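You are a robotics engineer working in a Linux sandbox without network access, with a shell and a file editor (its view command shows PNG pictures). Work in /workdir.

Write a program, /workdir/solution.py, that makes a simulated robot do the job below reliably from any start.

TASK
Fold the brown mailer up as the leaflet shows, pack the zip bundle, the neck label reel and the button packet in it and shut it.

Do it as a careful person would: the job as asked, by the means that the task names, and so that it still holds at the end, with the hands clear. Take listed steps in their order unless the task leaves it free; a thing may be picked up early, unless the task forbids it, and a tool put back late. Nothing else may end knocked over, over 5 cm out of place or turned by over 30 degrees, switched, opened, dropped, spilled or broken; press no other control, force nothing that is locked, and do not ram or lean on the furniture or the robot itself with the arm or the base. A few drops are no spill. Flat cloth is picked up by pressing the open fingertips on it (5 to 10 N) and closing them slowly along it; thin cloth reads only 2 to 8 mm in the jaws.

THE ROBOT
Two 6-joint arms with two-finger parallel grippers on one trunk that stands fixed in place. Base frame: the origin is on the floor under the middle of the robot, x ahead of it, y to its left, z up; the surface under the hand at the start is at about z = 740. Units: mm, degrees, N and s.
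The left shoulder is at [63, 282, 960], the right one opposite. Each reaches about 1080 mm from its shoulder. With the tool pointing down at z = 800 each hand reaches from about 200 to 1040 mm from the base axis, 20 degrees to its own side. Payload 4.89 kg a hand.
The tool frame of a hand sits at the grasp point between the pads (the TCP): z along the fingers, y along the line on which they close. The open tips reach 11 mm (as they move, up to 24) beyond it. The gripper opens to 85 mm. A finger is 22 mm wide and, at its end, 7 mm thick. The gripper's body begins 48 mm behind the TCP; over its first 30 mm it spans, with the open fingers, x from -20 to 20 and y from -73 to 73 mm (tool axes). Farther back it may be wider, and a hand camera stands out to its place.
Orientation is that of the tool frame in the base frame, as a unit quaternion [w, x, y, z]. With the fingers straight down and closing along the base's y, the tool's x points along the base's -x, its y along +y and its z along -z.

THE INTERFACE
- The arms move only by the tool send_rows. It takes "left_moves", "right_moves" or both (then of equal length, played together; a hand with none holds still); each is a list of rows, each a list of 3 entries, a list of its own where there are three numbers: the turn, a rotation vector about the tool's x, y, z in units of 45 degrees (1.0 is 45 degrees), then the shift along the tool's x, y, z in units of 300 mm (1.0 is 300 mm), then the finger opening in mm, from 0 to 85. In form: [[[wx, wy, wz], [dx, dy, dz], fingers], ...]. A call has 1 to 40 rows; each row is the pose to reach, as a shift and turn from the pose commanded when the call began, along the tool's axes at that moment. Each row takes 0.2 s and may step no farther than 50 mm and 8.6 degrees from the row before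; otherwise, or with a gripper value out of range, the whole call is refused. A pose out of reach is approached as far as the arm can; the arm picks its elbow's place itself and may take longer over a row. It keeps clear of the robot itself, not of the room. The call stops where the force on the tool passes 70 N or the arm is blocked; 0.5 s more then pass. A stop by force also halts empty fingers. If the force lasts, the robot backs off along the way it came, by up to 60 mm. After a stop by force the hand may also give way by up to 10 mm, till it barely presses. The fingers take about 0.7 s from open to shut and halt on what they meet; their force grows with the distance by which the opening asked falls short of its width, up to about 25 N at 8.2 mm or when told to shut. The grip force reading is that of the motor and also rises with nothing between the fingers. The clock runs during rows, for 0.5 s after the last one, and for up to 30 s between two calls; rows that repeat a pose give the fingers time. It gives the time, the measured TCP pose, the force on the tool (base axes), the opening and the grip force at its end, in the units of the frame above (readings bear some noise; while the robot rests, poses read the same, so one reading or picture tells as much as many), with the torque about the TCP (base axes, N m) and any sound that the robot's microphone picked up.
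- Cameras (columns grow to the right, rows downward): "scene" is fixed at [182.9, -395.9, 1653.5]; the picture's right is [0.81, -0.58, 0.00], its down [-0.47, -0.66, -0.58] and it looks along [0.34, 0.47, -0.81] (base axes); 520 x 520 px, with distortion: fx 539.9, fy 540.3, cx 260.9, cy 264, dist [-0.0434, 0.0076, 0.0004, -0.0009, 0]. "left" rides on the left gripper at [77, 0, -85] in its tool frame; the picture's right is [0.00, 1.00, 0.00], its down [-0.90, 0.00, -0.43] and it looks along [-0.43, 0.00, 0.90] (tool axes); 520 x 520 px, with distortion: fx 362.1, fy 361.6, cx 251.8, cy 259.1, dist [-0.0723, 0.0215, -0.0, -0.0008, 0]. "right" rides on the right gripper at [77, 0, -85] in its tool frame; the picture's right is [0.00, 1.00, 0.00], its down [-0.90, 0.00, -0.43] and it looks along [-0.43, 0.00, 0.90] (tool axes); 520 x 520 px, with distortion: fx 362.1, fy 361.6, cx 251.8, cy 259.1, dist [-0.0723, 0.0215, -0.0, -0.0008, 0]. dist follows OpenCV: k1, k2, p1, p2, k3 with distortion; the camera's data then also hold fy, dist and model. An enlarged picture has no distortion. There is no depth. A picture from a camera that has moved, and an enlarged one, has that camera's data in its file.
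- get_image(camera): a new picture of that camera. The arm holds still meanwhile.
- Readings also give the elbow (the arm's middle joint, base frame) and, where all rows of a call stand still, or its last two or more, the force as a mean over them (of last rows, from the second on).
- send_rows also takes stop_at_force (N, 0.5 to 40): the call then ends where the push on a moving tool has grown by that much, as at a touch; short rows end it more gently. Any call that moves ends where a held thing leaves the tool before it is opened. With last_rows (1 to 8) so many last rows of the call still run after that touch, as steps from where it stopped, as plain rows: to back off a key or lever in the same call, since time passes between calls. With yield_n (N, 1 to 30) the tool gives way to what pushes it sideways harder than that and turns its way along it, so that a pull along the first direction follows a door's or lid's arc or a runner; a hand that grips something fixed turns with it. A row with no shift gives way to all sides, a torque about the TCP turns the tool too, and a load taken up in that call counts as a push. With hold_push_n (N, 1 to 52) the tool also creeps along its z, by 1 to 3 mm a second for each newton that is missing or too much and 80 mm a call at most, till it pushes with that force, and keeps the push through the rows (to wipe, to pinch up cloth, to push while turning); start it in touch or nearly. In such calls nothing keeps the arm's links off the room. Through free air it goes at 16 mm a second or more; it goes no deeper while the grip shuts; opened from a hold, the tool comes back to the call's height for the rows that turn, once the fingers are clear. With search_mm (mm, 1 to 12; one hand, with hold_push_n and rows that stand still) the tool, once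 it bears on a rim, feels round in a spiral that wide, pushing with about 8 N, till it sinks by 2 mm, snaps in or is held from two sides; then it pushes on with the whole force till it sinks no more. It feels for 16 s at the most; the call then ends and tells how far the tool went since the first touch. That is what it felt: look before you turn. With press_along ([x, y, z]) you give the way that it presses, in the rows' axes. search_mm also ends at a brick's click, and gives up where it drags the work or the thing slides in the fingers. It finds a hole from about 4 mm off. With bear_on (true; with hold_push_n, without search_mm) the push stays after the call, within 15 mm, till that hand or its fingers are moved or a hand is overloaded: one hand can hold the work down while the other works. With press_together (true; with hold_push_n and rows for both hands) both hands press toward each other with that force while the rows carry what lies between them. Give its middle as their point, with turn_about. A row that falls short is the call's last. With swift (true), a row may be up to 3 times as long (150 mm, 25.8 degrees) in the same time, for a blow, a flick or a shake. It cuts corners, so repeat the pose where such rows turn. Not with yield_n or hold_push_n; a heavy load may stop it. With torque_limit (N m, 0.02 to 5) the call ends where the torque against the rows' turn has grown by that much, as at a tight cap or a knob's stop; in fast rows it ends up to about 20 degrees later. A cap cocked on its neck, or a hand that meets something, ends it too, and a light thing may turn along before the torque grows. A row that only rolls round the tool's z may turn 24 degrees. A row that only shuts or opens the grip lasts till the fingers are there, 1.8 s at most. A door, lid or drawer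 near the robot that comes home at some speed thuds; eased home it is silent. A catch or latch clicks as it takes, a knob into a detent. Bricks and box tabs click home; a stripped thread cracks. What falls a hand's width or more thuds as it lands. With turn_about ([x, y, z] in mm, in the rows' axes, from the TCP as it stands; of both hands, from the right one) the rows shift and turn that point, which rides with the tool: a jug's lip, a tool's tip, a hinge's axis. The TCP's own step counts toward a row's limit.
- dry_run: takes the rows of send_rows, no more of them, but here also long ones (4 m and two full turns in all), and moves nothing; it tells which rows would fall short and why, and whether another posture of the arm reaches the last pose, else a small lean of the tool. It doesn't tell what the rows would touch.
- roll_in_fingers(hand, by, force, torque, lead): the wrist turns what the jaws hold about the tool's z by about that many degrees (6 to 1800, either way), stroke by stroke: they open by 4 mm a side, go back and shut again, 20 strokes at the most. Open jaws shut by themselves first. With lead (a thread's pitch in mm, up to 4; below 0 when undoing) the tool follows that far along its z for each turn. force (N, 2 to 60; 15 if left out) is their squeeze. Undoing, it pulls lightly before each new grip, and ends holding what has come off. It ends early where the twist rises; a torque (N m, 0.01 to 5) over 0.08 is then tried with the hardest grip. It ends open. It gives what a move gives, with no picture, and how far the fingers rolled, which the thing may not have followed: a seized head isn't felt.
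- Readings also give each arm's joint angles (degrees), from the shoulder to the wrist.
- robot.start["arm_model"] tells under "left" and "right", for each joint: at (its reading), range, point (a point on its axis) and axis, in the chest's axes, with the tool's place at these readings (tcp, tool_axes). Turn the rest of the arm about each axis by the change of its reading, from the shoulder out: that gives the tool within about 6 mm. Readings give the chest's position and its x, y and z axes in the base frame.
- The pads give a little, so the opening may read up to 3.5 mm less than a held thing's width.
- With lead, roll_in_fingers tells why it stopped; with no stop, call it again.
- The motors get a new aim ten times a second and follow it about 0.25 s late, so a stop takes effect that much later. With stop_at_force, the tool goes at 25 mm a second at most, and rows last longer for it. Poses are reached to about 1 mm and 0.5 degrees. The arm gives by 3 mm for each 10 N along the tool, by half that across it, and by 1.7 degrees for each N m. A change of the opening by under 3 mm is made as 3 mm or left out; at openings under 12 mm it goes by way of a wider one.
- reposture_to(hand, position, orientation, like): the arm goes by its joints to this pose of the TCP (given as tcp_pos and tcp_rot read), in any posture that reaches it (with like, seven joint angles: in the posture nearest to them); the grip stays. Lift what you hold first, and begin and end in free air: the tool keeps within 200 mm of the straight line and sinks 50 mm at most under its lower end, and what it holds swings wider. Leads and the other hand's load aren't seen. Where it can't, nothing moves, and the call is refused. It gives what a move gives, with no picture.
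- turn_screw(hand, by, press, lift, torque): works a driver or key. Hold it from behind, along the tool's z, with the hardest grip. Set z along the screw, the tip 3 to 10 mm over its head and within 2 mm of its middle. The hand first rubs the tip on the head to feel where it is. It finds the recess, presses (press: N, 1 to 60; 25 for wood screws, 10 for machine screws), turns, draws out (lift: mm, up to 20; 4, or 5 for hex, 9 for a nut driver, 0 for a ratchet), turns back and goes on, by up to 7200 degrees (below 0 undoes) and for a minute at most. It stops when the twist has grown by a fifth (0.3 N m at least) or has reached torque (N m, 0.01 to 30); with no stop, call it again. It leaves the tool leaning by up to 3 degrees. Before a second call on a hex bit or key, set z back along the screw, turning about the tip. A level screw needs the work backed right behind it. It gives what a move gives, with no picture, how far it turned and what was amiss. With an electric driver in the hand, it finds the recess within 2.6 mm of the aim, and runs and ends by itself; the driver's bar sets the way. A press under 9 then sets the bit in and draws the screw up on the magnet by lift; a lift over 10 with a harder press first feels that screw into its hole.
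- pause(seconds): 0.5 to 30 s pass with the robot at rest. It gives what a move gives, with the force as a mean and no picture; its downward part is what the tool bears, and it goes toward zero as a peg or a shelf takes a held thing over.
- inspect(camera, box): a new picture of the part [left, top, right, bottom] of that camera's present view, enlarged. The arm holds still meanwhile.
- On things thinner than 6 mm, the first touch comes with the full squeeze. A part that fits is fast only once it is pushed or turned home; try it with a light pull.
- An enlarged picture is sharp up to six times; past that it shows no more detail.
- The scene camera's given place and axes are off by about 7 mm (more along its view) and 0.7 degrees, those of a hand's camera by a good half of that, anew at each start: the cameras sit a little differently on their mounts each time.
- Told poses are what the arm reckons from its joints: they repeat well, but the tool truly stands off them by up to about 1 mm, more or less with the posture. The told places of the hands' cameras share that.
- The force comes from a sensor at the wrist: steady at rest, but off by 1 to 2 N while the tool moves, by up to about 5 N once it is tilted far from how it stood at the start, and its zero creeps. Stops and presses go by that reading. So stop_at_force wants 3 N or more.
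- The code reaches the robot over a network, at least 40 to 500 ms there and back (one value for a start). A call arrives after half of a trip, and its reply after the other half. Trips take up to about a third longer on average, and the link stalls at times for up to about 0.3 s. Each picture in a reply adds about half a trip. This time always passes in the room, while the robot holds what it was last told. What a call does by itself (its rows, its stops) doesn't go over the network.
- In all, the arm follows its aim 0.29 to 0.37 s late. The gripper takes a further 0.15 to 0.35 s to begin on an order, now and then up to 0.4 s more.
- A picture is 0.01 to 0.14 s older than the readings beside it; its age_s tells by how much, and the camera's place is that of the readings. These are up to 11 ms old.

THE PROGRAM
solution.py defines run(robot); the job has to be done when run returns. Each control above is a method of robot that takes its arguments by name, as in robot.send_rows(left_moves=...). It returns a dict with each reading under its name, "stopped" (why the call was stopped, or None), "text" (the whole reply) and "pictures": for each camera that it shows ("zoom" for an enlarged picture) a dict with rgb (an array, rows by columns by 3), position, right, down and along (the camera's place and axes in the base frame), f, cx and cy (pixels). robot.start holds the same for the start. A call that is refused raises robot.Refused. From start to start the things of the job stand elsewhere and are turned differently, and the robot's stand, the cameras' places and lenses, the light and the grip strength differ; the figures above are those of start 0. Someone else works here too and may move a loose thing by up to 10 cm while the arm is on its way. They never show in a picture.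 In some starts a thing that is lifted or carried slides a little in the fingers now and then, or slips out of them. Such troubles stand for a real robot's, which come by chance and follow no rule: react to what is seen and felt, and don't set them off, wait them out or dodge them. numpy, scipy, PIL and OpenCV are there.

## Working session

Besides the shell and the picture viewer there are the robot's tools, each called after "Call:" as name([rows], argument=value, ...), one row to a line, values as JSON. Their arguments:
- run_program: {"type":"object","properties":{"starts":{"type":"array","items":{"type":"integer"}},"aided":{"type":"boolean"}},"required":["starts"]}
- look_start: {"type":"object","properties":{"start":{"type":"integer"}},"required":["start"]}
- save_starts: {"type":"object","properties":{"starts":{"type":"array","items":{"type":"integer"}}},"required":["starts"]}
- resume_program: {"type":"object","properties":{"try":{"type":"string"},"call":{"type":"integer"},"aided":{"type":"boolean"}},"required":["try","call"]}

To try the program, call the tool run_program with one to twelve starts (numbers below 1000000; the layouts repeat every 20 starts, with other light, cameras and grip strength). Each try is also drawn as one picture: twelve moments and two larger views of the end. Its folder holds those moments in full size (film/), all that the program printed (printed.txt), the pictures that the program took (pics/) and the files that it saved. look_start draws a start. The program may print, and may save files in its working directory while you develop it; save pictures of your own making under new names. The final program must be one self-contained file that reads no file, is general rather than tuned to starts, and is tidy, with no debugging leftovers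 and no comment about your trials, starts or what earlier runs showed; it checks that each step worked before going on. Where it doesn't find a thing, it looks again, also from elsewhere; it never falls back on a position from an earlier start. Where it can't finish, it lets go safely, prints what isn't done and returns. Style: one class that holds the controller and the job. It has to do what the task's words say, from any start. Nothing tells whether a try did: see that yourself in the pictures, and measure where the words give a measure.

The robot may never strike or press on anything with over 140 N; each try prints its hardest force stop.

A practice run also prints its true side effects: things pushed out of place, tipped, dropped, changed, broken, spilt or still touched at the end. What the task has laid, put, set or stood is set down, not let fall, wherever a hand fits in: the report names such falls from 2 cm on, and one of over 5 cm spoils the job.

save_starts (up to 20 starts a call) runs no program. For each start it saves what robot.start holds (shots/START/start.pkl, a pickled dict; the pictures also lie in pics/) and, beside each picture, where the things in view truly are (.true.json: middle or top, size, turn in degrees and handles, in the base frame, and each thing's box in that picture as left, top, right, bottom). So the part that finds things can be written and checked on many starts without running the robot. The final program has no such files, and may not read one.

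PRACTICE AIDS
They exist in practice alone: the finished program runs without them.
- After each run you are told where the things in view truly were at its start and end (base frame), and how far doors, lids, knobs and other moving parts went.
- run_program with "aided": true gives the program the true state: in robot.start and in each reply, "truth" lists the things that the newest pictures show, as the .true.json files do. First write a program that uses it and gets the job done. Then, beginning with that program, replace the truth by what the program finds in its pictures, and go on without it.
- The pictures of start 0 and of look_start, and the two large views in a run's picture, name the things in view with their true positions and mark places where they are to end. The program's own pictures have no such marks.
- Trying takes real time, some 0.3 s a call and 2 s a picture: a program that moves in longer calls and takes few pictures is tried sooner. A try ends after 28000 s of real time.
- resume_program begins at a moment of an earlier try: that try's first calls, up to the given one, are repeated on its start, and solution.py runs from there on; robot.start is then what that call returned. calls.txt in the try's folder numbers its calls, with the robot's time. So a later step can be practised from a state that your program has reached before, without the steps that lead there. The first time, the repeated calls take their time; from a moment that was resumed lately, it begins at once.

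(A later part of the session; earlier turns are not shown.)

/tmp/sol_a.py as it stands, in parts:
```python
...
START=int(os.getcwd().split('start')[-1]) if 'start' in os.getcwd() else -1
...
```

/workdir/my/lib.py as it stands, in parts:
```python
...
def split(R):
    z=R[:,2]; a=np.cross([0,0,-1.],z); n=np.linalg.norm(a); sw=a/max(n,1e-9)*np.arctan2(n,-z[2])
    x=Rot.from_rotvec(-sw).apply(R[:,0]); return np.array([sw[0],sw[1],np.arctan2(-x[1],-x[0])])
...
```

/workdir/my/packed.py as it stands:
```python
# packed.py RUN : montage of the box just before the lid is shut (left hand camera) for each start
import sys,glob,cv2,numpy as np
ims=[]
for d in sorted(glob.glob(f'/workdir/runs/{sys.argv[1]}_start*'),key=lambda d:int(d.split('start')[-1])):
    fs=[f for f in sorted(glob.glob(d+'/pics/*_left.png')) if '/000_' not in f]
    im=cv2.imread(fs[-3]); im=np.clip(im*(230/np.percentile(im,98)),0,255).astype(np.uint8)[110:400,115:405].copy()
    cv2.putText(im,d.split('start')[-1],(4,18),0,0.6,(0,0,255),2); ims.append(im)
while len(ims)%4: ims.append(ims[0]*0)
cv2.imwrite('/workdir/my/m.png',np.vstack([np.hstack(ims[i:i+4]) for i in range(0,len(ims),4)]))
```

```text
truly, parts that move: brown mailer left inner wall turns from 90 (shut) to 0 (open) degrees: 0 at the start, 0 to 102.8 on the way, 86.6 at the end; brown mailer left wall top turns from 90 (shut) to 0 (open) degrees: 0 at the start, -0.3 to 93.1 on the way, 92.8 at the end; brown mailer left outer wall turns from 90 (shut) to 0 (open) degrees: -0 at the start, -0 to 90.4 on the way, 89.6 at the end; brown mailer left back ear turns from 90 (shut) to 0 (open) degrees: 0 at the start, -4.3 to 146.8 on the way, 89.5 at the end; brown mailer left front ear turns from 90 (shut) to 0 (open) degrees: -0 at the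 start, -10.6 to 145.2 on the way, 89.5 at the end; brown mailer left lid wing turns from 90 (shut) to 0 (open) degrees: 0 at the start, 0 to 156.8 on the way, 89.4 at the end; brown mailer right lid wing turns from 90 (shut) to 0 (open) degrees: 0 at the start, 0 to 157.1 on the way, 89.8 at the end; brown mailer back wall turns from 90 (shut) to 0 (open) degrees: -0 at the start, -0 to 91.1 on the way, 91.1 at the end
The mailer is packed and shut.

start 107: the program ran to its end; ended at 740 s after 362 calls; force stops 0; side effects: none; picture: runs/042_start107/film.png
truly, at the start (base frame, mm): brown mailer middle [523.0, -47.0, 741.0], turned -71.0 degrees; zip bundle middle [545.0, 291.0, 748.0], turned 82.0 degrees; brown mailer inside top [527.0, -45.0, 743.0], turned -71.0 degrees; neck label reel middle [494.0, -296.0, 748.0], turned -2.0 degrees; button packet middle [773.0, -183.0, 748.0], turned 158.0 degrees; brown mailer left lid wing middle [656.0, 113.0, 741.0], turned to 0.0 degrees (shut 90.0, open 0.0); brown mailer left back ear middle [570.0, 90.0, 741.0], turned to 0.0 degrees (shut 90.0, open 0.0); brown mailer right inner wall middle [590.0, -241.0, 741.0], turned to 0.0 degrees (shut 90.0, open 0.0); brown mailer left inner wall middle [456.0, 148.0, 741.0], turned to 0.0 degrees (shut 90.0, open 0.0); brown mailer left wall top middle [469.0, 112.0, 741.0], turned to 0.0 degrees (shut 90.0, open 0.0); brown mailer right wall top middle [578.0, -205.0, 741.0], turned to 0.0 degrees (shut 90.0, open 0.0); brown mailer left outer wall middle [481.0, 75.0, 741.0], turned to -0.0 degrees (shut 90.0, open 0.0); brown mailer lid middle [691.0, 11.0, 741.0], turned to -0.0 degrees (shut 90.0, open 0.0); brown mailer tuck flap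 middle [771.0, 39.0, 741.0], turned to -0.0 degrees (shut 90.0, open 0.0); brown mailer right outer wall middle [565.0, -169.0, 741.0], turned to -0.0 degrees (shut 90.0, open 0.0); brown mailer back wall middle [608.0, -17.0, 741.0], turned to -0.0 degrees (shut 90.0, open 0.0)
truly, at the end (base frame, mm): brown mailer right wall top middle [522.0, -91.0, 812.0], turned to 93.1 degrees (shut 90.0, open 0.0); brown mailer left wall top middle [521.0, 90.0, 812.0], turned to 92.4 degrees (shut 90.0, open 0.0); brown mailer right lid wing middle [524.0, -82.0, 784.0], turned to 90.4 degrees (shut 90.0, open 0.0); brown mailer left lid wing middle [523.0, 82.0, 784.0], turned to 89.3 degrees (shut 90.0, open 0.0); brown mailer lid middle [522.0, 0.0, 810.0], turned to 91.4 degrees (shut 90.0, open 0.0); brown mailer right outer wall middle [522.0, -94.0, 777.0], turned to 89.6 degrees (shut 90.0, open 0.0); brown mailer left outer wall middle [521.0, 93.0, 777.0], turned to 89.6 degrees (shut 90.0, open 0.0); brown mailer right inner wall middle [522.0, -87.0, 777.0], turned to 86.3 degrees (shut 90.0, open 0.0); brown mailer left inner wall middle [521.0, 86.0, 777.0], turned to 87.0 degrees (shut 90.0, open 0.0); brown mailer back wall middle [575.0, 0.0, 777.0], turned to 91.1 degrees (shut 90.0, open 0.0); brown mailer front wall middle [468.0, -1.0, 777.0], turned to 89.3 degrees (shut 90.0, open 0.0); brown mailer tuck flap middle [471.0, -1.0, 776.0], turned to 88.2 degrees (shut 90.0, open 0.0)
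truly, parts that move: brown mailer left lid wing turns from 90 (shut) to 0 (open) degrees: 0 at the start, 0 to 155.2 on the way, 89.3 at the end; brown mailer left back ear turns from 90 (shut) to 0 (open) degrees: 0 at the start, -4.7 to 147.3 on the way, 89.5 at the end; brown mailer right inner wall turns from 90 (shut) to 0 (open) degrees: 0 at the start, 0 to 99.1 on the way, 86.3 at the end; brown mailer left inner wall turns from 90 (shut) to 0 (open) degrees: 0 at the start, 0 to 109.3 on the way, 87 at the end; brown mailer left wall top turns from 90 (shut) to 0 (open) degrees: 0 at the start, -0.6 to 92.7 on the way, 92.4 at the end; brown mailer right wall top turns from 90 (shut) to 0 (open) degrees: 0 at the start, 0 to 99.4 on the way, 93.1 at the end; brown mailer left outer wall turns from 90 (shut) to 0 (open) degrees: -0 at the start, -0 to 90.4 on the way, 89.6 at the end; brown mailer lid turns from 90 (shut) to 0 (open) degrees: -0 at the start, -1.8 to 91.5 on the way, 91.4 at the end
Setback: the zip bundle is not in the fingers
Setback: the zip bundle is not in the fingers
The mailer is packed and shut.

start 108: the program ran to its end; ended at 719 s after 332 calls; force stops 0; side effects: none; picture: runs/042_start108/film.png
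truly, at the start (base frame, mm): brown mailer middle [579.0, 92.0, 741.0], turned -127.0 degrees; zip bundle middle [529.0, 411.0, 748.0], turned -176.0 degrees; brown mailer inside top [582.0, 89.0, 743.0], turned -127.0 degrees; neck label reel middle [477.0, -245.0, 748.0], turned -92.0 degrees; button packet middle [694.0, -198.0, 748.0], turned 103.0 degrees; brown mailer left front ear middle [576.0, 236.0, 741.0], turned to -0.0 degrees (shut 90.0, open 0.0); brown mailer left outer wall middle [656.0, 195.0, 741.0], turned to -0.0 degrees (shut 90.0, open 0.0); brown mailer left wall top middle [679.0, 226.0, 741.0], turned to 0.0 degrees (shut 90.0, open 0.0); brown mailer front wall middle [507.0, 145.0, 741.0], turned to 0.0 degrees (shut 90.0, open 0.0); brown mailer left inner wall middle [702.0, 257.0, 741.0], turned to 0.0 degrees (shut 90.0, open 0.0); brown mailer left back ear middle [717.0, 130.0, 741.0], turned to 0.0 degrees (shut 90.0, open 0.0); brown mailer right lid wing middle [655.0, -101.0, 741.0], turned to 0.0 degrees (shut 90.0, open 0.0); brown mailer back wall middle [650.0, 38.0, 741.0], turned to -0.0 degrees (shut 90.0, open 0.0); brown mailer right front ear middle [440.0, 53.0, 741.0], turned to -0.0 degrees (shut 90.0, open 0.0); brown mailer right back ear middle [581.0, -52.0, 741.0], turned to 0.0 degrees (shut 90.0, open 0.0); brown mailer tuck flap middle [788.0, -65.0, 741.0], turned to -0.0 degrees (shut 90.0, open 0.0)
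truly, at the end (base frame, mm): brown mailer middle [520.0, 0.0, 741.0], turned -90.0 degrees; brown mailer right wall top middle [521.0, -90.0, 812.0], turned to 93.0 degrees (shut 90.0, open 0.0); brown mailer left wall top middle [520.0, 90.0, 812.0], turned to 92.0 degrees (shut 90.0, open 0.0); brown mailer right lid wing middle [523.0, -82.0, 784.0], turned to 90.2 degrees (shut 90.0, open 0.0); brown mailer left lid wing middle [521.0, 82.0, 784.0], turned to 90.0 degrees (shut 90.0, open 0.0); brown mailer lid middle [520.0, 0.0, 810.0], turned to 91.4 degrees (shut 90.0, open 0.0); brown mailer right outer wall middle [521.0, -93.0, 777.0], turned to 89.6 degrees (shut 90.0, open 0.0); brown mailer left outer wall middle [520.0, 94.0, 777.0], turned to 89.6 degrees (shut 90.0, open 0.0); brown mailer right inner wall middle [521.0, -86.0, 777.0], turned to 86.4 degrees (shut 90.0, open 0.0); brown mailer left inner wall middle [520.0, 87.0, 777.0], turned to 87.4 degrees (shut 90.0, open 0.0); brown mailer back wall middle [573.0, 1.0, 777.0], turned to 91.1 degrees (shut 90.0, open 0.0); brown mailer front wall middle [466.0, 0.0, 777.0], turned to 89.3 degrees (shut 90.0, open 0.0); brown mailer tuck flap middle [469.0, 0.0, 776.0], turned to 88.2 degrees (shut 90.0, open 0.0)
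truly, parts that move: brown mailer left front ear turns from 90 (shut) to 0 (open) degrees: -0 at the start, -9.1 to 145.4 on the way, 89.5 at the end; brown mailer left outer wall turns from 90 (shut) to 0 (open) degrees: -0 at the start, -0 to 90.4 on the way, 89.6 at the end; brown mailer left wall top turns from 90 (shut) to 0 (open) degrees: 0 at the start, -0.2 to 92.3 on the way, 92 at the end; brown mailer front wall turns from 90 (shut) to 0 (open) degrees: 0 at the start, 0 to 139.5 on the way, 89.3 at the end; brown mailer left inner wall turns from 90 (shut) to 0 (open) degrees: 0 at the start, 0 to 108.8 on the way, 87.4 at the end; brown mailer left back ear turns from 90 (shut) to 0 (open) degrees: 0 at the start, -4.3 to 145.8 on the way, 89.5 at the end; brown mailer right lid wing turns from 90 (shut) to 0 (open) degrees: 0 at the start, 0 to 157.1 on the way, 90.2 at the end; brown mailer back wall turns from 90 (shut) to 0 (open) degrees: -0 at the start, -0 to 91.1 on the way, 91.1 at the end
The mailer is packed and shut.

start 109: the program ran to its end; ended at 687 s after 336 calls; force stops 0; side effects: none; picture: runs/042_start109/film.png
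truly, at the start (base frame, mm): brown mailer middle [511.0, 72.0, 741.0], turned -111.0 degrees; zip bundle middle [644.0, 397.0, 748.0], turned 139.0 degrees; brown mailer inside top [515.0, 70.0, 743.0], turned -111.0 degrees; neck label reel middle [669.0, -229.0, 748.0], turned 96.0 degrees; button packet middle [698.0, -305.0, 748.0], turned 173.0 degrees; brown mailer left inner wall middle [584.0, 265.0, 741.0], turned to 0.0 degrees (shut 90.0, open 0.0); brown mailer left wall top middle [570.0, 229.0, 741.0], turned to 0.0 degrees (shut 90.0, open 0.0); brown mailer left outer wall middle [557.0, 192.0, 741.0], turned to -0.0 degrees (shut 90.0, open 0.0); brown mailer left front ear middle [469.0, 210.0, 741.0], turned to -0.0 degrees (shut 90.0, open 0.0); brown mailer right lid wing middle [638.0, -92.0, 741.0], turned to 0.0 degrees (shut 90.0, open 0.0); brown mailer right back ear middle [553.0, -66.0, 741.0], turned to 0.0 degrees (shut 90.0, open 0.0); brown mailer left back ear middle [634.0, 147.0, 741.0], turned to 0.0 degrees (shut 90.0, open 0.0); brown mailer right inner wall middle [438.0, -121.0, 741.0], turned to 0.0 degrees (shut 90.0, open 0.0); brown mailer right wall top middle [451.0, -85.0, 741.0], turned to 0.0 degrees (shut 90.0, open 0.0); brown mailer right outer wall middle [465.0, -49.0, 741.0], turned to -0.0 degrees (shut 90.0, open 0.0); brown mailer front wall middle [427.0, 104.0, 741.0], turned to 0.0 degrees (shut 90.0, open 0.0)
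truly, at the end (base frame, mm): brown mailer left wall top middle [520.0, 91.0, 812.0], turned to 92.9 degrees (shut 90.0, open 0.0); brown mailer right wall top middle [520.0, -89.0, 812.0], turned to 93.1 degrees (shut 90.0, open 0.0); brown mailer left lid wing middle [522.0, 83.0, 784.0], turned to 90.0 degrees (shut 90.0, open 0.0); brown mailer right lid wing middle [522.0, -81.0, 784.0], turned to 89.2 degrees (shut 90.0, open 0.0); brown mailer lid middle [520.0, 1.0, 810.0], turned to 91.4 degrees (shut 90.0, open 0.0); brown mailer left outer wall middle [520.0, 95.0, 777.0], turned to 89.6 degrees (shut 90.0, open 0.0); brown mailer right outer wall middle [520.0, -92.0, 777.0], turned to 89.6 degrees (shut 90.0, open 0.0); brown mailer left inner wall middle [520.0, 88.0, 777.0], turned to 86.5 degrees (shut 90.0, open 0.0); brown mailer right inner wall middle [520.0, -85.0, 777.0], turned to 86.4 degrees (shut 90.0, open 0.0); brown mailer back wall middle [573.0, 1.0, 777.0], turned to 91.1 degrees (shut 90.0, open 0.0); brown mailer front wall middle [466.0, 1.0, 777.0], turned to 89.3 degrees (shut 90.0, open 0.0); brown mailer tuck flap middle [469.0, 1.0, 776.0], turned to 88.2 degrees (shut 90.0, open 0.0)
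truly, parts that move: brown mailer left inner wall turns from 90 (shut) to 0 (open) degrees: 0 at the start, 0 to 104 on the way, 86.5 at the end; brown mailer left wall top turns from 90 (shut) to 0 (open) degrees: 0 at the start, 0 to 93.1 on the way, 92.9 at the end; brown mailer left outer wall turns from 90 (shut) to 0 (open) degrees: -0 at the start, -0.1 to 90.4 on the way, 89.6 at the end; brown mailer left front ear turns from 90 (shut) to 0 (open) degrees: -0 at the start, -7.9 to 146.8 on the way, 89.5 at the end; brown mailer right lid wing turns from 90 (shut) to 0 (open) degrees: 0 at the start, 0 to 155.5 on the way, 89.2 at the end; brown mailer right back ear turns from 90 (shut) to 0 (open) degrees: 0 at the start, -1 to 146.6 on the way, 89.5 at the end; brown mailer left back ear turns from 90 (shut) to 0 (open) degrees: 0 at the start, -4.6 to 148 on the way, 89.5 at the end; brown mailer right inner wall turns from 90 (shut) to 0 (open) degrees: 0 at the start, 0 to 109.4 on the way, 86.4 at the end
Setback: the neck label reel is not in the fingers
The mailer is packed and shut.

start 110: the program ran to its end; ended at 715 s after 333 calls; force stops 0; side effects: none; picture: runs/042_start110/film.png
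truly, at the start (base frame, mm): brown mailer middle [663.0, 159.0, 741.0], turned -157.0 degrees; zip bundle middle [620.0, 359.0, 748.0], turned -164.0 degrees; brown mailer inside top [665.0, 156.0, 743.0], turned -157.0 degrees; neck label reel middle [513.0, -110.0, 748.0], turned 9.0 degrees; button packet middle [673.0, -204.0, 748.0], turned 68.0 degrees; brown mailer right front ear middle [524.0, 195.0, 741.0], turned to -0.0 degrees (shut 90.0, open 0.0); brown mailer front wall middle [628.0, 241.0, 741.0], turned to 0.0 degrees (shut 90.0, open 0.0); brown mailer right lid wing middle [633.0, -46.0, 741.0], turned to 0.0 degrees (shut 90.0, open 0.0); brown mailer right outer wall middle [545.0, 108.0, 741.0], turned to -0.0 degrees (shut 90.0, open 0.0); brown mailer left front ear middle [733.0, 285.0, 741.0], turned to -0.0 degrees (shut 90.0, open 0.0); brown mailer right wall top middle [509.0, 93.0, 741.0], turned to -0.0 degrees (shut 90.0, open 0.0); brown mailer right back ear middle [593.0, 34.0, 741.0], turned to 0.0 degrees (shut 90.0, open 0.0); brown mailer right inner wall middle [474.0, 78.0, 741.0], turned to 0.0 degrees (shut 90.0, open 0.0); brown mailer tuck flap middle [766.0, -81.0, 741.0], turned to -0.0 degrees (shut 90.0, open 0.0); brown mailer lid middle [733.0, -4.0, 741.0], turned to -0.0 degrees (shut 90.0, open 0.0); brown mailer left outer wall middle [782.0, 210.0, 741.0], turned to -0.0 degrees (shut 90.0, open 0.0)
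truly, at the end (base frame, mm): brown mailer left wall top middle [556.0, 89.0, 812.0], turned to 91.3 degrees (shut 90.0, open 0.0); brown mailer right wall top middle [556.0, -91.0, 812.0], turned to 93.7 degrees (shut 90.0, open 0.0); brown mailer left lid wing middle [558.0, 81.0, 784.0], turned to 89.2 degrees (shut 90.0, open 0.0); brown mailer right lid wing middle [558.0, -83.0, 784.0], turned to 90.7 degrees (shut 90.0, open 0.0); brown mailer lid middle [556.0, -1.0, 810.0], turned to 91.5 degrees (shut 90.0, open 0.0); brown mailer left outer wall middle [556.0, 92.0, 777.0], turned to 89.6 degrees (shut 90.0, open 0.0); brown mailer right outer wall middle [556.0, -95.0, 777.0], turned to 89.6 degrees (shut 90.0, open 0.0); brown mailer left inner wall middle [556.0, 85.0, 777.0], turned to 88.1 degrees (shut 90.0, open 0.0); brown mailer right inner wall middle [556.0, -88.0, 777.0], turned to 85.8 degrees (shut 90.0, open 0.0); brown mailer back wall middle [609.0, -1.0, 777.0], turned to 91.0 degrees (shut 90.0, open 0.0); brown mailer front wall middle [501.0, -1.0, 777.0], turned to 89.3 degrees (shut 90.0, open 0.0); brown mailer tuck flap middle [504.0, -1.0, 776.0], turned to 88.2 degrees (shut 90.0, open 0.0)
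truly, parts that move: brown mailer right front ear turns from 90 (shut) to 0 (open) degrees: -0 at the start, -5.7 to 147.2 on the way, 89.5 at the end; brown mailer front wall turns from 90 (shut) to 0 (open) degrees: 0 at the start, 0 to 137.8 on the way, 89.3 at the end; brown mailer right lid wing turns from 90 (shut) to 0 (open) degrees: 0 at the start, 0 to 157.3 on the way, 90.7 at the end; brown mailer right outer wall turns from 90 (shut) to 0 (open) degrees: -0 at the start, -0 to 90.3 on the way, 89.6 at the end; brown mailer left front ear turns from 90 (shut) to 0 (open) degrees: -0 at the start, -5.7 to 145.9 on the way, 89.5 at the end; brown mailer right wall top turns from 90 (shut) to 0 (open) degrees: -0 at the start, -0 to 99.6 on the way, 93.7 at the end; brown mailer right back ear turns from 90 (shut) to 0 (open) degrees: 0 at the start, -1 to 146.8 on the way, 89.5 at the end; brown mailer right inner wall turns from 90 (shut) to 0 (open) degrees: 0 at the start, 0 to 98.8 on the way, 85.8 at the end
The mailer is packed and shut.

start 112: the program ran to its end; ended at 752 s after 351 calls; force stops 0; side effects: none; picture: runs/042_start112/film.png
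truly, at the start (base frame, mm): brown mailer middle [590.0, 130.0, 741.0], turned -104.0 degrees; zip bundle middle [762.0, 503.0, 748.0], turned -101.0 degrees; brown mailer inside top [594.0, 129.0, 743.0], turned -104.0 degrees; neck label reel middle [680.0, -332.0, 748.0], turned 172.0 degrees; button packet middle [582.0, -301.0, 748.0], turned 5.0 degrees; brown mailer left wall top middle [631.0, 293.0, 741.0], turned to 0.0 degrees (shut 90.0, open 0.0); brown mailer left outer wall middle [622.0, 255.0, 741.0], turned to -0.0 degrees (shut 90.0, open 0.0); brown mailer left inner wall middle [641.0, 330.0, 741.0], turned to 0.0 degrees (shut 90.0, open 0.0); brown mailer right inner wall middle [540.0, -69.0, 741.0], turned to 0.0 degrees (shut 90.0, open 0.0); brown mailer right lid wing middle [735.0, -18.0, 741.0], turned to 0.0 degrees (shut 90.0, open 0.0); brown mailer left back ear middle [704.0, 219.0, 741.0], turned to 0.0 degrees (shut 90.0, open 0.0); brown mailer right back ear middle [648.0, -2.0, 741.0], turned to 0.0 degrees (shut 90.0, open 0.0); brown mailer right wall top middle [549.0, -32.0, 741.0], turned to 0.0 degrees (shut 90.0, open 0.0); brown mailer left front ear middle [533.0, 262.0, 741.0], turned to -0.0 degrees (shut 90.0, open 0.0); brown mailer right outer wall middle [559.0, 5.0, 741.0], turned to -0.0 degrees (shut 90.0, open 0.0); brown mailer left lid wing middle [788.0, 192.0, 741.0], turned to 0.0 degrees (shut 90.0, open 0.0)
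truly, at the end (base frame, mm): brown mailer right wall top middle [555.0, -90.0, 812.0], turned to 93.0 degrees (shut 90.0, open 0.0); brown mailer left wall top middle [554.0, 90.0, 812.0], turned to 92.8 degrees (shut 90.0, open 0.0); brown mailer right lid wing middle [557.0, -82.0, 784.0], turned to 89.9 degrees (shut 90.0, open 0.0); brown mailer left lid wing middle [556.0, 82.0, 784.0], turned to 89.4 degrees (shut 90.0, open 0.0); brown mailer lid middle [555.0, 0.0, 810.0], turned to 91.5 degrees (shut 90.0, open 0.0); brown mailer right outer wall middle [555.0, -94.0, 777.0], turned to 89.6 degrees (shut 90.0, open 0.0); brown mailer left outer wall middle [554.0, 93.0, 777.0], turned to 89.6 degrees (shut 90.0, open 0.0); brown mailer right inner wall middle [555.0, -87.0, 777.0], turned to 86.4 degrees (shut 90.0, open 0.0); brown mailer left inner wall middle [554.0, 86.0, 777.0], turned to 86.6 degrees (shut 90.0, open 0.0); brown mailer back wall middle [608.0, 0.0, 777.0], turned to 91.1 degrees (shut 90.0, open 0.0); brown mailer front wall middle [500.0, 0.0, 777.0], turned to 89.3 degrees (shut 90.0, open 0.0); brown mailer tuck flap middle [503.0, 0.0, 776.0], turned to 88.2 degrees (shut 90.0, open 0.0)
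truly, parts that move: brown mailer left wall top turns from 90 (shut) to 0 (open) degrees: 0 at the start, -0.4 to 93.1 on the way, 92.8 at the end; brown mailer left outer wall turns from 90 (shut) to 0 (open) degrees: -0 at the start, -0 to 90.5 on the way, 89.6 at the end; brown mailer left inner wall turns from 90 (shut) to 0 (open) degrees: 0 at the start, 0 to 104.8 on the way, 86.6 at the end; brown mailer right inner wall turns from 90 (shut) to 0 (open) degrees: 0 at the start, 0 to 109.3 on the way, 86.4 at the end; brown mailer right lid wing turns from 90 (shut) to 0 (open) degrees: 0 at the start, 0 to 157.1 on the way, 89.9 at the end; brown mailer left back ear turns from 90 (shut) to 0 (open) degrees: 0 at the start, -4.4 to 145.5 on the way, 89.5 at the end; brown mailer right back ear turns from 90 (shut) to 0 (open) degrees: 0 at the start, -1 to 148.2 on the way, 89.5 at the end; brown mailer right wall top turns from 90 (shut) to 0 (open) degrees: 0 at the start, -0.1 to 99.6 on the way, 93 at the end
The mailer is packed and shut.

start 113: the program ran to its end; ended at 694 s after 334 calls; force stops 0; side effects: none; picture: runs/042_start113/film.png
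truly, at the start (base frame, mm): brown mailer middle [663.0, 74.0, 741.0], turned -58.0 degrees; zip bundle middle [778.0, 429.0, 748.0], turned 173.0 degrees; brown mailer inside top [667.0, 76.0, 743.0], turned -58.0 degrees; neck label reel middle [860.0, -168.0, 748.0], turned -48.0 degrees; button packet middle [653.0, -291.0, 748.0], turned -141.0 degrees; brown mailer right front ear middle [648.0, -70.0, 741.0], turned to -0.0 degrees (shut 90.0, open 0.0); brown mailer front wall middle [587.0, 27.0, 741.0], turned to 0.0 degrees (shut 90.0, open 0.0); brown mailer left inner wall middle [555.0, 249.0, 741.0], turned to 0.0 degrees (shut 90.0, open 0.0); brown mailer left wall top middle [575.0, 216.0, 741.0], turned to 0.0 degrees (shut 90.0, open 0.0); brown mailer left outer wall middle [595.0, 183.0, 741.0], turned to -0.0 degrees (shut 90.0, open 0.0); brown mailer right outer wall middle [731.0, -36.0, 741.0], turned to -0.0 degrees (shut 90.0, open 0.0); brown mailer right wall top middle [751.0, -69.0, 741.0], turned to 0.0 degrees (shut 90.0, open 0.0); brown mailer right inner wall middle [772.0, -102.0, 741.0], turned to 0.0 degrees (shut 90.0, open 0.0); brown mailer left front ear middle [528.0, 124.0, 741.0], turned to -0.0 degrees (shut 90.0, open 0.0); brown mailer left back ear middle [678.0, 217.0, 741.0], turned to 0.0 degrees (shut 90.0, open 0.0); brown mailer left lid wing middle [757.0, 259.0, 741.0], turned to 0.0 degrees (shut 90.0, open 0.0)
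truly, at the end (base frame, mm): brown mailer right wall top middle [554.0, -90.0, 812.0], turned to 93.5 degrees (shut 90.0, open 0.0); brown mailer left wall top middle [554.0, 90.0, 812.0], turned to 92.5 degrees (shut 90.0, open 0.0); brown mailer right lid wing middle [556.0, -82.0, 784.0], turned to 90.3 degrees (shut 90.0, open 0.0); brown mailer left lid wing middle [556.0, 82.0, 784.0], turned to 90.3 degrees (shut 90.0, open 0.0); brown mailer lid middle [554.0, 0.0, 810.0], turned to 91.4 degrees (shut 90.0, open 0.0); brown mailer right outer wall middle [554.0, -93.0, 777.0], turned to 89.6 degrees (shut 90.0, open 0.0); brown mailer right inner wall middle [554.0, -86.0, 777.0], turned to 85.9 degrees (shut 90.0, open 0.0); brown mailer left outer wall middle [554.0, 94.0, 777.0], turned to 89.6 degrees (shut 90.0, open 0.0); brown mailer left inner wall middle [554.0, 87.0, 777.0], turned to 87.0 degrees (shut 90.0, open 0.0); brown mailer back wall middle [608.0, 0.0, 777.0], turned to 91.1 degrees (shut 90.0, open 0.0); brown mailer front wall middle [500.0, 0.0, 777.0], turned to 89.3 degrees (shut 90.0, open 0.0); brown mailer tuck flap middle [503.0, 0.0, 776.0], turned to 88.2 degrees (shut 90.0, open 0.0)
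truly, parts that move: brown mailer right front ear turns from 90 (shut) to 0 (open) degrees: -0 at the start, -8.5 to 144.6 on the way, 89.5 at the end; brown mailer front wall turns from 90 (shut) to 0 (open) degrees: 0 at the start, 0 to 139.2 on the way, 89.3 at the end; brown mailer left inner wall turns from 90 (shut) to 0 (open) degrees: 0 at the start, 0 to 101.9 on the way, 87 at the end; brown mailer left wall top turns from 90 (shut) to 0 (open) degrees: 0 at the start, -0.1 to 92.8 on the way, 92.5 at the end; brown mailer left outer wall turns from 90 (shut) to 0 (open) degrees: -0 at the start, -0 to 90.4 on the way, 89.6 at the end; brown mailer right outer wall turns from 90 (shut) to 0 (open) degrees: -0 at the start, -0 to 90.3 on the way, 89.6 at the end; brown mailer right wall top turns from 90 (shut) to 0 (open) degrees: 0 at the start, 0 to 99.2 on the way, 93.5 at the end; brown mailer right inner wall turns from 90 (shut) to 0 (open) degrees: 0 at the start, 0 to 98 on the way, 85.9 at the end
The mailer is packed and shut.

start 115: the program ran to its end; ended at 807 s after 356 calls; force stops 0; side effects: none; picture: runs/042_start115/film.png
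truly, at the start (base frame, mm): brown mailer middle [480.0, 20.0, 741.0], turned -132.0 degrees; zip bundle middle [566.0, 339.0, 748.0], turned 125.0 degrees; brown mailer inside top [483.0, 18.0, 743.0], turned -132.0 degrees; neck label reel middle [599.0, -315.0, 748.0], turned -107.0 degrees; button packet middle [458.0, -221.0, 748.0], turned 102.0 degrees; brown mailer right lid wing middle [539.0, -179.0, 741.0], turned to 0.0 degrees (shut 90.0, open 0.0); brown mailer left front ear middle [491.0, 164.0, 741.0], turned to -0.0 degrees (shut 90.0, open 0.0); brown mailer left wall top middle [593.0, 145.0, 741.0], turned to 0.0 degrees (shut 90.0, open 0.0); brown mailer left inner wall middle [618.0, 173.0, 741.0], turned to 0.0 degrees (shut 90.0, open 0.0); brown mailer left outer wall middle [567.0, 116.0, 741.0], turned to -0.0 degrees (shut 90.0, open 0.0); brown mailer right back ear middle [469.0, -123.0, 741.0], turned to 0.0 degrees (shut 90.0, open 0.0); brown mailer tuck flap middle [674.0, -155.0, 741.0], turned to -0.0 degrees (shut 90.0, open 0.0); brown mailer lid middle [612.0, -98.0, 741.0], turned to -0.0 degrees (shut 90.0, open 0.0); brown mailer front wall middle [414.0, 80.0, 741.0], turned to 0.0 degrees (shut 90.0, open 0.0); brown mailer back wall middle [547.0, -40.0, 741.0], turned to -0.0 degrees (shut 90.0, open 0.0); brown mailer left back ear middle [622.0, 46.0, 741.0], turned to 0.0 degrees (shut 90.0, open 0.0)
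truly, at the end (base frame, mm): brown mailer right wall top middle [448.0, -90.0, 812.0], turned to 93.0 degrees (shut 90.0, open 0.0); brown mailer left wall top middle [447.0, 90.0, 812.0], turned to 92.8 degrees (shut 90.0, open 0.0); brown mailer right lid wing middle [450.0, -82.0, 784.0], turned to 90.4 degrees (shut 90.0, open 0.0); brown mailer left lid wing middle [449.0, 82.0, 784.0], turned to 90.2 degrees (shut 90.0, open 0.0); brown mailer lid middle [448.0, 0.0, 810.0], turned to 91.4 degrees (shut 90.0, open 0.0); brown mailer right outer wall middle [448.0, -94.0, 777.0], turned to 89.6 degrees (shut 90.0, open 0.0); brown mailer left outer wall middle [447.0, 93.0, 777.0], turned to 89.6 degrees (shut 90.0, open 0.0); brown mailer right inner wall middle [448.0, -87.0, 777.0], turned to 86.4 degrees (shut 90.0, open 0.0); brown mailer left inner wall middle [447.0, 86.0, 777.0], turned to 86.6 degrees (shut 90.0, open 0.0); brown mailer back wall middle [501.0, 0.0, 777.0], turned to 91.1 degrees (shut 90.0, open 0.0); brown mailer front wall middle [393.0, 0.0, 777.0], turned to 89.3 degrees (shut 90.0, open 0.0); brown mailer tuck flap middle [396.0, 0.0, 776.0], turned to 88.2 degrees (shut 90.0, open 0.0)
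truly, parts that move: brown mailer right lid wing turns from 90 (shut) to 0 (open) degrees: 0 at the start, 0 to 156.9 on the way, 90.4 at the end; brown mailer left front ear turns from 90 (shut) to 0 (open) degrees: -0 at the start, -9.7 to 145.9 on the way, 89.5 at the end; brown mailer left wall top turns from 90 (shut) to 0 (open) degrees: 0 at the start, -0.2 to 93 on the way, 92.8 at the end; brown mailer left inner wall turns from 90 (shut) to 0 (open) degrees: 0 at the start, 0 to 107.6 on the way, 86.6 at the end; brown mailer left outer wall turns from 90 (shut) to 0 (open) degrees: -0 at the start, -0 to 90.5 on the way, 89.6 at the end; brown mailer right back ear turns from 90 (shut) to 0 (open) degrees: 0 at the start, -1 to 149.6 on the way, 89.5 at the end; brown mailer tuck flap turns from 90 (shut) to 0 (open) degrees: -0 at the start, -0.2 to 120.2 on the way, 88.2 at the end; brown mailer lid turns from 90 (shut) to 0 (open) degrees: -0 at the start, -2.2 to 91.5 on the way, 91.4 at the end
Setback: the zip bundle is not in the fingers
The mailer is packed and shut.

start 117: the program ran to its end; ended at 682 s after 314 calls; force stops 0; side effects: none; picture: runs/042_start117/film.png
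truly, at the start (base frame, mm): brown mailer middle [585.0, 66.0, 741.0], turned -79.0 degrees; zip bundle middle [661.0, 381.0, 748.0], turned -2.0 degrees; brown mailer inside top [589.0, 66.0, 743.0], turned -79.0 degrees; neck label reel middle [567.0, -352.0, 748.0], turned 167.0 degrees; button packet middle [585.0, -277.0, 748.0], turned -10.0 degrees; brown mailer right inner wall middle [623.0, -137.0, 741.0], turned to 0.0 degrees (shut 90.0, open 0.0); brown mailer right wall top middle [616.0, -99.0, 741.0], turned to 0.0 degrees (shut 90.0, open 0.0); brown mailer right outer wall middle [609.0, -61.0, 741.0], turned to -0.0 degrees (shut 90.0, open 0.0); brown mailer right front ear middle [520.0, -63.0, 741.0], turned to -0.0 degrees (shut 90.0, open 0.0); brown mailer left back ear middle [650.0, 194.0, 741.0], turned to 0.0 degrees (shut 90.0, open 0.0); brown mailer left wall top middle [553.0, 230.0, 741.0], turned to 0.0 degrees (shut 90.0, open 0.0); brown mailer left inner wall middle [546.0, 268.0, 741.0], turned to 0.0 degrees (shut 90.0, open 0.0); brown mailer left outer wall middle [560.0, 192.0, 741.0], turned to -0.0 degrees (shut 90.0, open 0.0); brown mailer left lid wing middle [738.0, 205.0, 741.0], turned to 0.0 degrees (shut 90.0, open 0.0); brown mailer right back ear middle [693.0, -30.0, 741.0], turned to 0.0 degrees (shut 90.0, open 0.0); brown mailer back wall middle [673.0, 82.0, 741.0], turned to -0.0 degrees (shut 90.0, open 0.0)
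truly, at the end (base frame, mm): brown mailer right wall top middle [520.0, -91.0, 812.0], turned to 92.6 degrees (shut 90.0, open 0.0); brown mailer left wall top middle [519.0, 89.0, 812.0], turned to 91.8 degrees (shut 90.0, open 0.0); brown mailer right lid wing middle [522.0, -83.0, 784.0], turned to 90.8 degrees (shut 90.0, open 0.0); brown mailer left lid wing middle [521.0, 81.0, 784.0], turned to 89.5 degrees (shut 90.0, open 0.0); brown mailer lid middle [520.0, -1.0, 810.0], turned to 91.4 degrees (shut 90.0, open 0.0); brown mailer right outer wall middle [520.0, -94.0, 777.0], turned to 89.6 degrees (shut 90.0, open 0.0); brown mailer left outer wall middle [519.0, 93.0, 777.0], turned to 89.6 degrees (shut 90.0, open 0.0); brown mailer right inner wall middle [520.0, -87.0, 777.0], turned to 86.9 degrees (shut 90.0, open 0.0); brown mailer left inner wall middle [519.0, 85.0, 777.0], turned to 87.6 degrees (shut 90.0, open 0.0); brown mailer back wall middle [573.0, -1.0, 777.0], turned to 91.1 degrees (shut 90.0, open 0.0); brown mailer front wall middle [465.0, -1.0, 777.0], turned to 89.3 degrees (shut 90.0, open 0.0); brown mailer tuck flap middle [468.0, -1.0, 776.0], turned to 88.2 degrees (shut 90.0, open 0.0)
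truly, parts that move: brown mailer right inner wall turns from 90 (shut) to 0 (open) degrees: 0 at the start, 0 to 109.7 on the way, 86.9 at the end; brown mailer right wall top turns from 90 (shut) to 0 (open) degrees: 0 at the start, 0 to 99.1 on the way, 92.6 at the end; brown mailer right outer wall turns from 90 (shut) to 0 (open) degrees: -0 at the start, -0 to 90.3 on the way, 89.6 at the end; brown mailer right front ear turns from 90 (shut) to 0 (open) degrees: -0 at the start, -9.4 to 146.1 on the way, 89.5 at the end; brown mailer left back ear turns from 90 (shut) to 0 (open) degrees: 0 at the start, -4.6 to 147.2 on the way, 89.5 at the end; brown mailer left wall top turns from 90 (shut) to 0 (open) degrees: 0 at the start, -0.1 to 92.1 on the way, 91.8 at the end; brown mailer left inner wall turns from 90 (shut) to 0 (open) degrees: 0 at the start, 0 to 109.5 on the way, 87.6 at the end; brown mailer left outer wall turns from 90 (shut) to 0 (open) degrees: -0 at the start, -0 to 90.5 on the way, 89.6 at the end
The mailer is packed and shut.

start 118: the program ran to its end; ended at 735 s after 347 calls; force stops 0; side effects: none; picture: runs/042_start118/film.png
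truly, at the start (base frame, mm): brown mailer middle [600.0, 38.0, 741.0], turned -95.0 degrees; zip bundle middle [565.0, 458.0, 748.0], turned 71.0 degrees; brown mailer inside top [604.0, 38.0, 743.0], turned -95.0 degrees; neck label reel middle [811.0, -285.0, 748.0], turned 8.0 degrees; button packet middle [483.0, -156.0, 748.0], turned -80.0 degrees; brown mailer left wall top middle [614.0, 206.0, 741.0], turned to 0.0 degrees (shut 90.0, open 0.0); brown mailer left inner wall middle [617.0, 244.0, 741.0], turned to 0.0 degrees (shut 90.0, open 0.0); brown mailer left outer wall middle [610.0, 167.0, 741.0], turned to -0.0 degrees (shut 90.0, open 0.0); brown mailer left front ear middle [521.0, 159.0, 741.0], turned to -0.0 degrees (shut 90.0, open 0.0); brown mailer left back ear middle [697.0, 145.0, 741.0], turned to 0.0 degrees (shut 90.0, open 0.0); brown mailer right inner wall middle [584.0, -167.0, 741.0], turned to 0.0 degrees (shut 90.0, open 0.0); brown mailer right back ear middle [679.0, -82.0, 741.0], turned to 0.0 degrees (shut 90.0, open 0.0); brown mailer right lid wing middle [768.0, -84.0, 741.0], turned to 0.0 degrees (shut 90.0, open 0.0); brown mailer right wall top middle [587.0, -129.0, 741.0], turned to 0.0 degrees (shut 90.0, open 0.0); brown mailer front wall middle [511.0, 46.0, 741.0], turned to 0.0 degrees (shut 90.0, open 0.0); brown mailer right outer wall middle [590.0, -90.0, 741.0], turned to -0.0 degrees (shut 90.0, open 0.0)
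truly, at the end (base frame, mm): brown mailer left wall top middle [553.0, 91.0, 812.0], turned to 92.9 degrees (shut 90.0, open 0.0); brown mailer right wall top middle [554.0, -90.0, 812.0], turned to 92.3 degrees (shut 90.0, open 0.0); brown mailer left lid wing middle [555.0, 82.0, 784.0], turned to 90.0 degrees (shut 90.0, open 0.0); brown mailer right lid wing middle [555.0, -82.0, 784.0], turned to 89.9 degrees (shut 90.0, open 0.0); brown mailer lid middle [553.0, 0.0, 810.0], turned to 91.4 degrees (shut 90.0, open 0.0); brown mailer left outer wall middle [553.0, 94.0, 777.0], turned to 89.6 degrees (shut 90.0, open 0.0); brown mailer right outer wall middle [554.0, -93.0, 777.0], turned to 89.6 degrees (shut 90.0, open 0.0); brown mailer left inner wall middle [553.0, 87.0, 777.0], turned to 86.5 degrees (shut 90.0, open 0.0); brown mailer right inner wall middle [554.0, -86.0, 777.0], turned to 87.1 degrees (shut 90.0, open 0.0); brown mailer back wall middle [606.0, 1.0, 777.0], turned to 91.1 degrees (shut 90.0, open 0.0); brown mailer front wall middle [499.0, 0.0, 777.0], turned to 89.3 degrees (shut 90.0, open 0.0); brown mailer tuck flap middle [502.0, 0.0, 776.0], turned to 88.2 degrees (shut 90.0, open 0.0)
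truly, parts that move: brown mailer left wall top turns from 90 (shut) to 0 (open) degrees: 0 at the start, 0 to 93.1 on the way, 92.9 at the end; brown mailer left inner wall turns from 90 (shut) to 0 (open) degrees: 0 at the start, 0 to 109.6 on the way, 86.5 at the end; brown mailer left outer wall turns from 90 (shut) to 0 (open) degrees: -0 at the start, -0.1 to 90.4 on the way, 89.6 at the end; brown mailer left front ear turns from 90 (shut) to 0 (open) degrees: -0 at the start, -8.8 to 145.3 on the way, 89.5 at the end; brown mailer left back ear turns from 90 (shut) to 0 (open) degrees: 0 at the start, -4.7 to 146.9 on the way, 89.5 at the end; brown mailer right inner wall turns from 90 (shut) to 0 (open) degrees: 0 at the start, 0 to 109.3 on the way, 87.1 at the end; brown mailer right back ear turns from 90 (shut) to 0 (open) degrees: 0 at the start, -1 to 146.8 on the way, 89.5 at the end; brown mailer right lid wing turns from 90 (shut) to 0 (open) degrees: 0 at the start, 0 to 156.9 on the way, 89.9 at the end
Setback: the fingers came down on something beside the button packet
Setback: the neck label reel is not in the fingers
The mailer is packed and shut.
```

```bash
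cd /workdir; cp solution.py final_042.py; rm -rf src_042; cp -r src src_042
python3 my/packed.py 042; cp my/m.png my/m042.png
grep -v "s send_rows$" runs/042_start103/calls.txt | tr '\n' ';'; echo; ls runs/042_start103/pics | grep png | tr '\n' ' '
python3 - <<'E'
import cv2,glob,numpy as np
fs=sorted(glob.glob('/workdir/runs/042_start103/pics/*_left.png'))[-13:-1]
ims=[]
for f in fs:
    im=cv2.imread(f); im=np.clip(im*(230/np.percentile(im,98)),0,255).astype(np.uint8)[110:440,95:425].copy()
    cv2.putText(im,f.split('/')[-1][:3],(4,18),0,0.6,(0,0,255),2); ims.append(im)
cv2.imwrite('/workdir/my/m103.png',np.vstack([np.hstack(ims[i:i+4]) for i in range(0,12,4)]))
E
```

```text
2 1.9 s get_image;3 2.2 s get_image;5 6.5 s get_image;6 6.9 s get_image;8 12.4 s get_image;18 31.6 s get_image;28 49.4 s get_image;29 49.8 s get_image;37 64.9 s get_image;38 65.3 s get_image;45 101.7 s pause;50 111.6 s get_image;51 112.0 s get_image;66 158.8 s get_image;67 159.2 s get_image;73 192.7 s pause;77 202.4 s get_image;78 202.8 s get_image;83 217.3 s get_image;91 240.7 s pause;99 259.7 s pause;131 323.9 s get_image;132 324.2 s get_image;137 338.0 s get_image;164 393.8 s get_image;165 394.2 s get_image;170 407.9 s get_image;198 463.9 s get_image;199 464.3 s get_image;204 478.7 s get_image;232 534.8 s get_image;233 535.2 s get_image;238 549.0 s get_image;266 606.8 s get_image;267 607.2 s get_image;
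000_left.png 000_right.png 000_scene.png 002_left.png 003_right.png 006_left.png 007_right.png 010_left.png 023_right.png 036_left.png 037_right.png 047_left.png 048_right.png 065_left.png 066_right.png 086_left.png 087_right.png 100_left.png 101_right.png 107_left.png 162_left.png 163_right.png 169_left.png 199_left.png 200_right.png 205_left.png 236_left.png 237_right.png 242_left.png 272_left.png 273_right.png 279_left.png 309_left.png 310_right.png 
```

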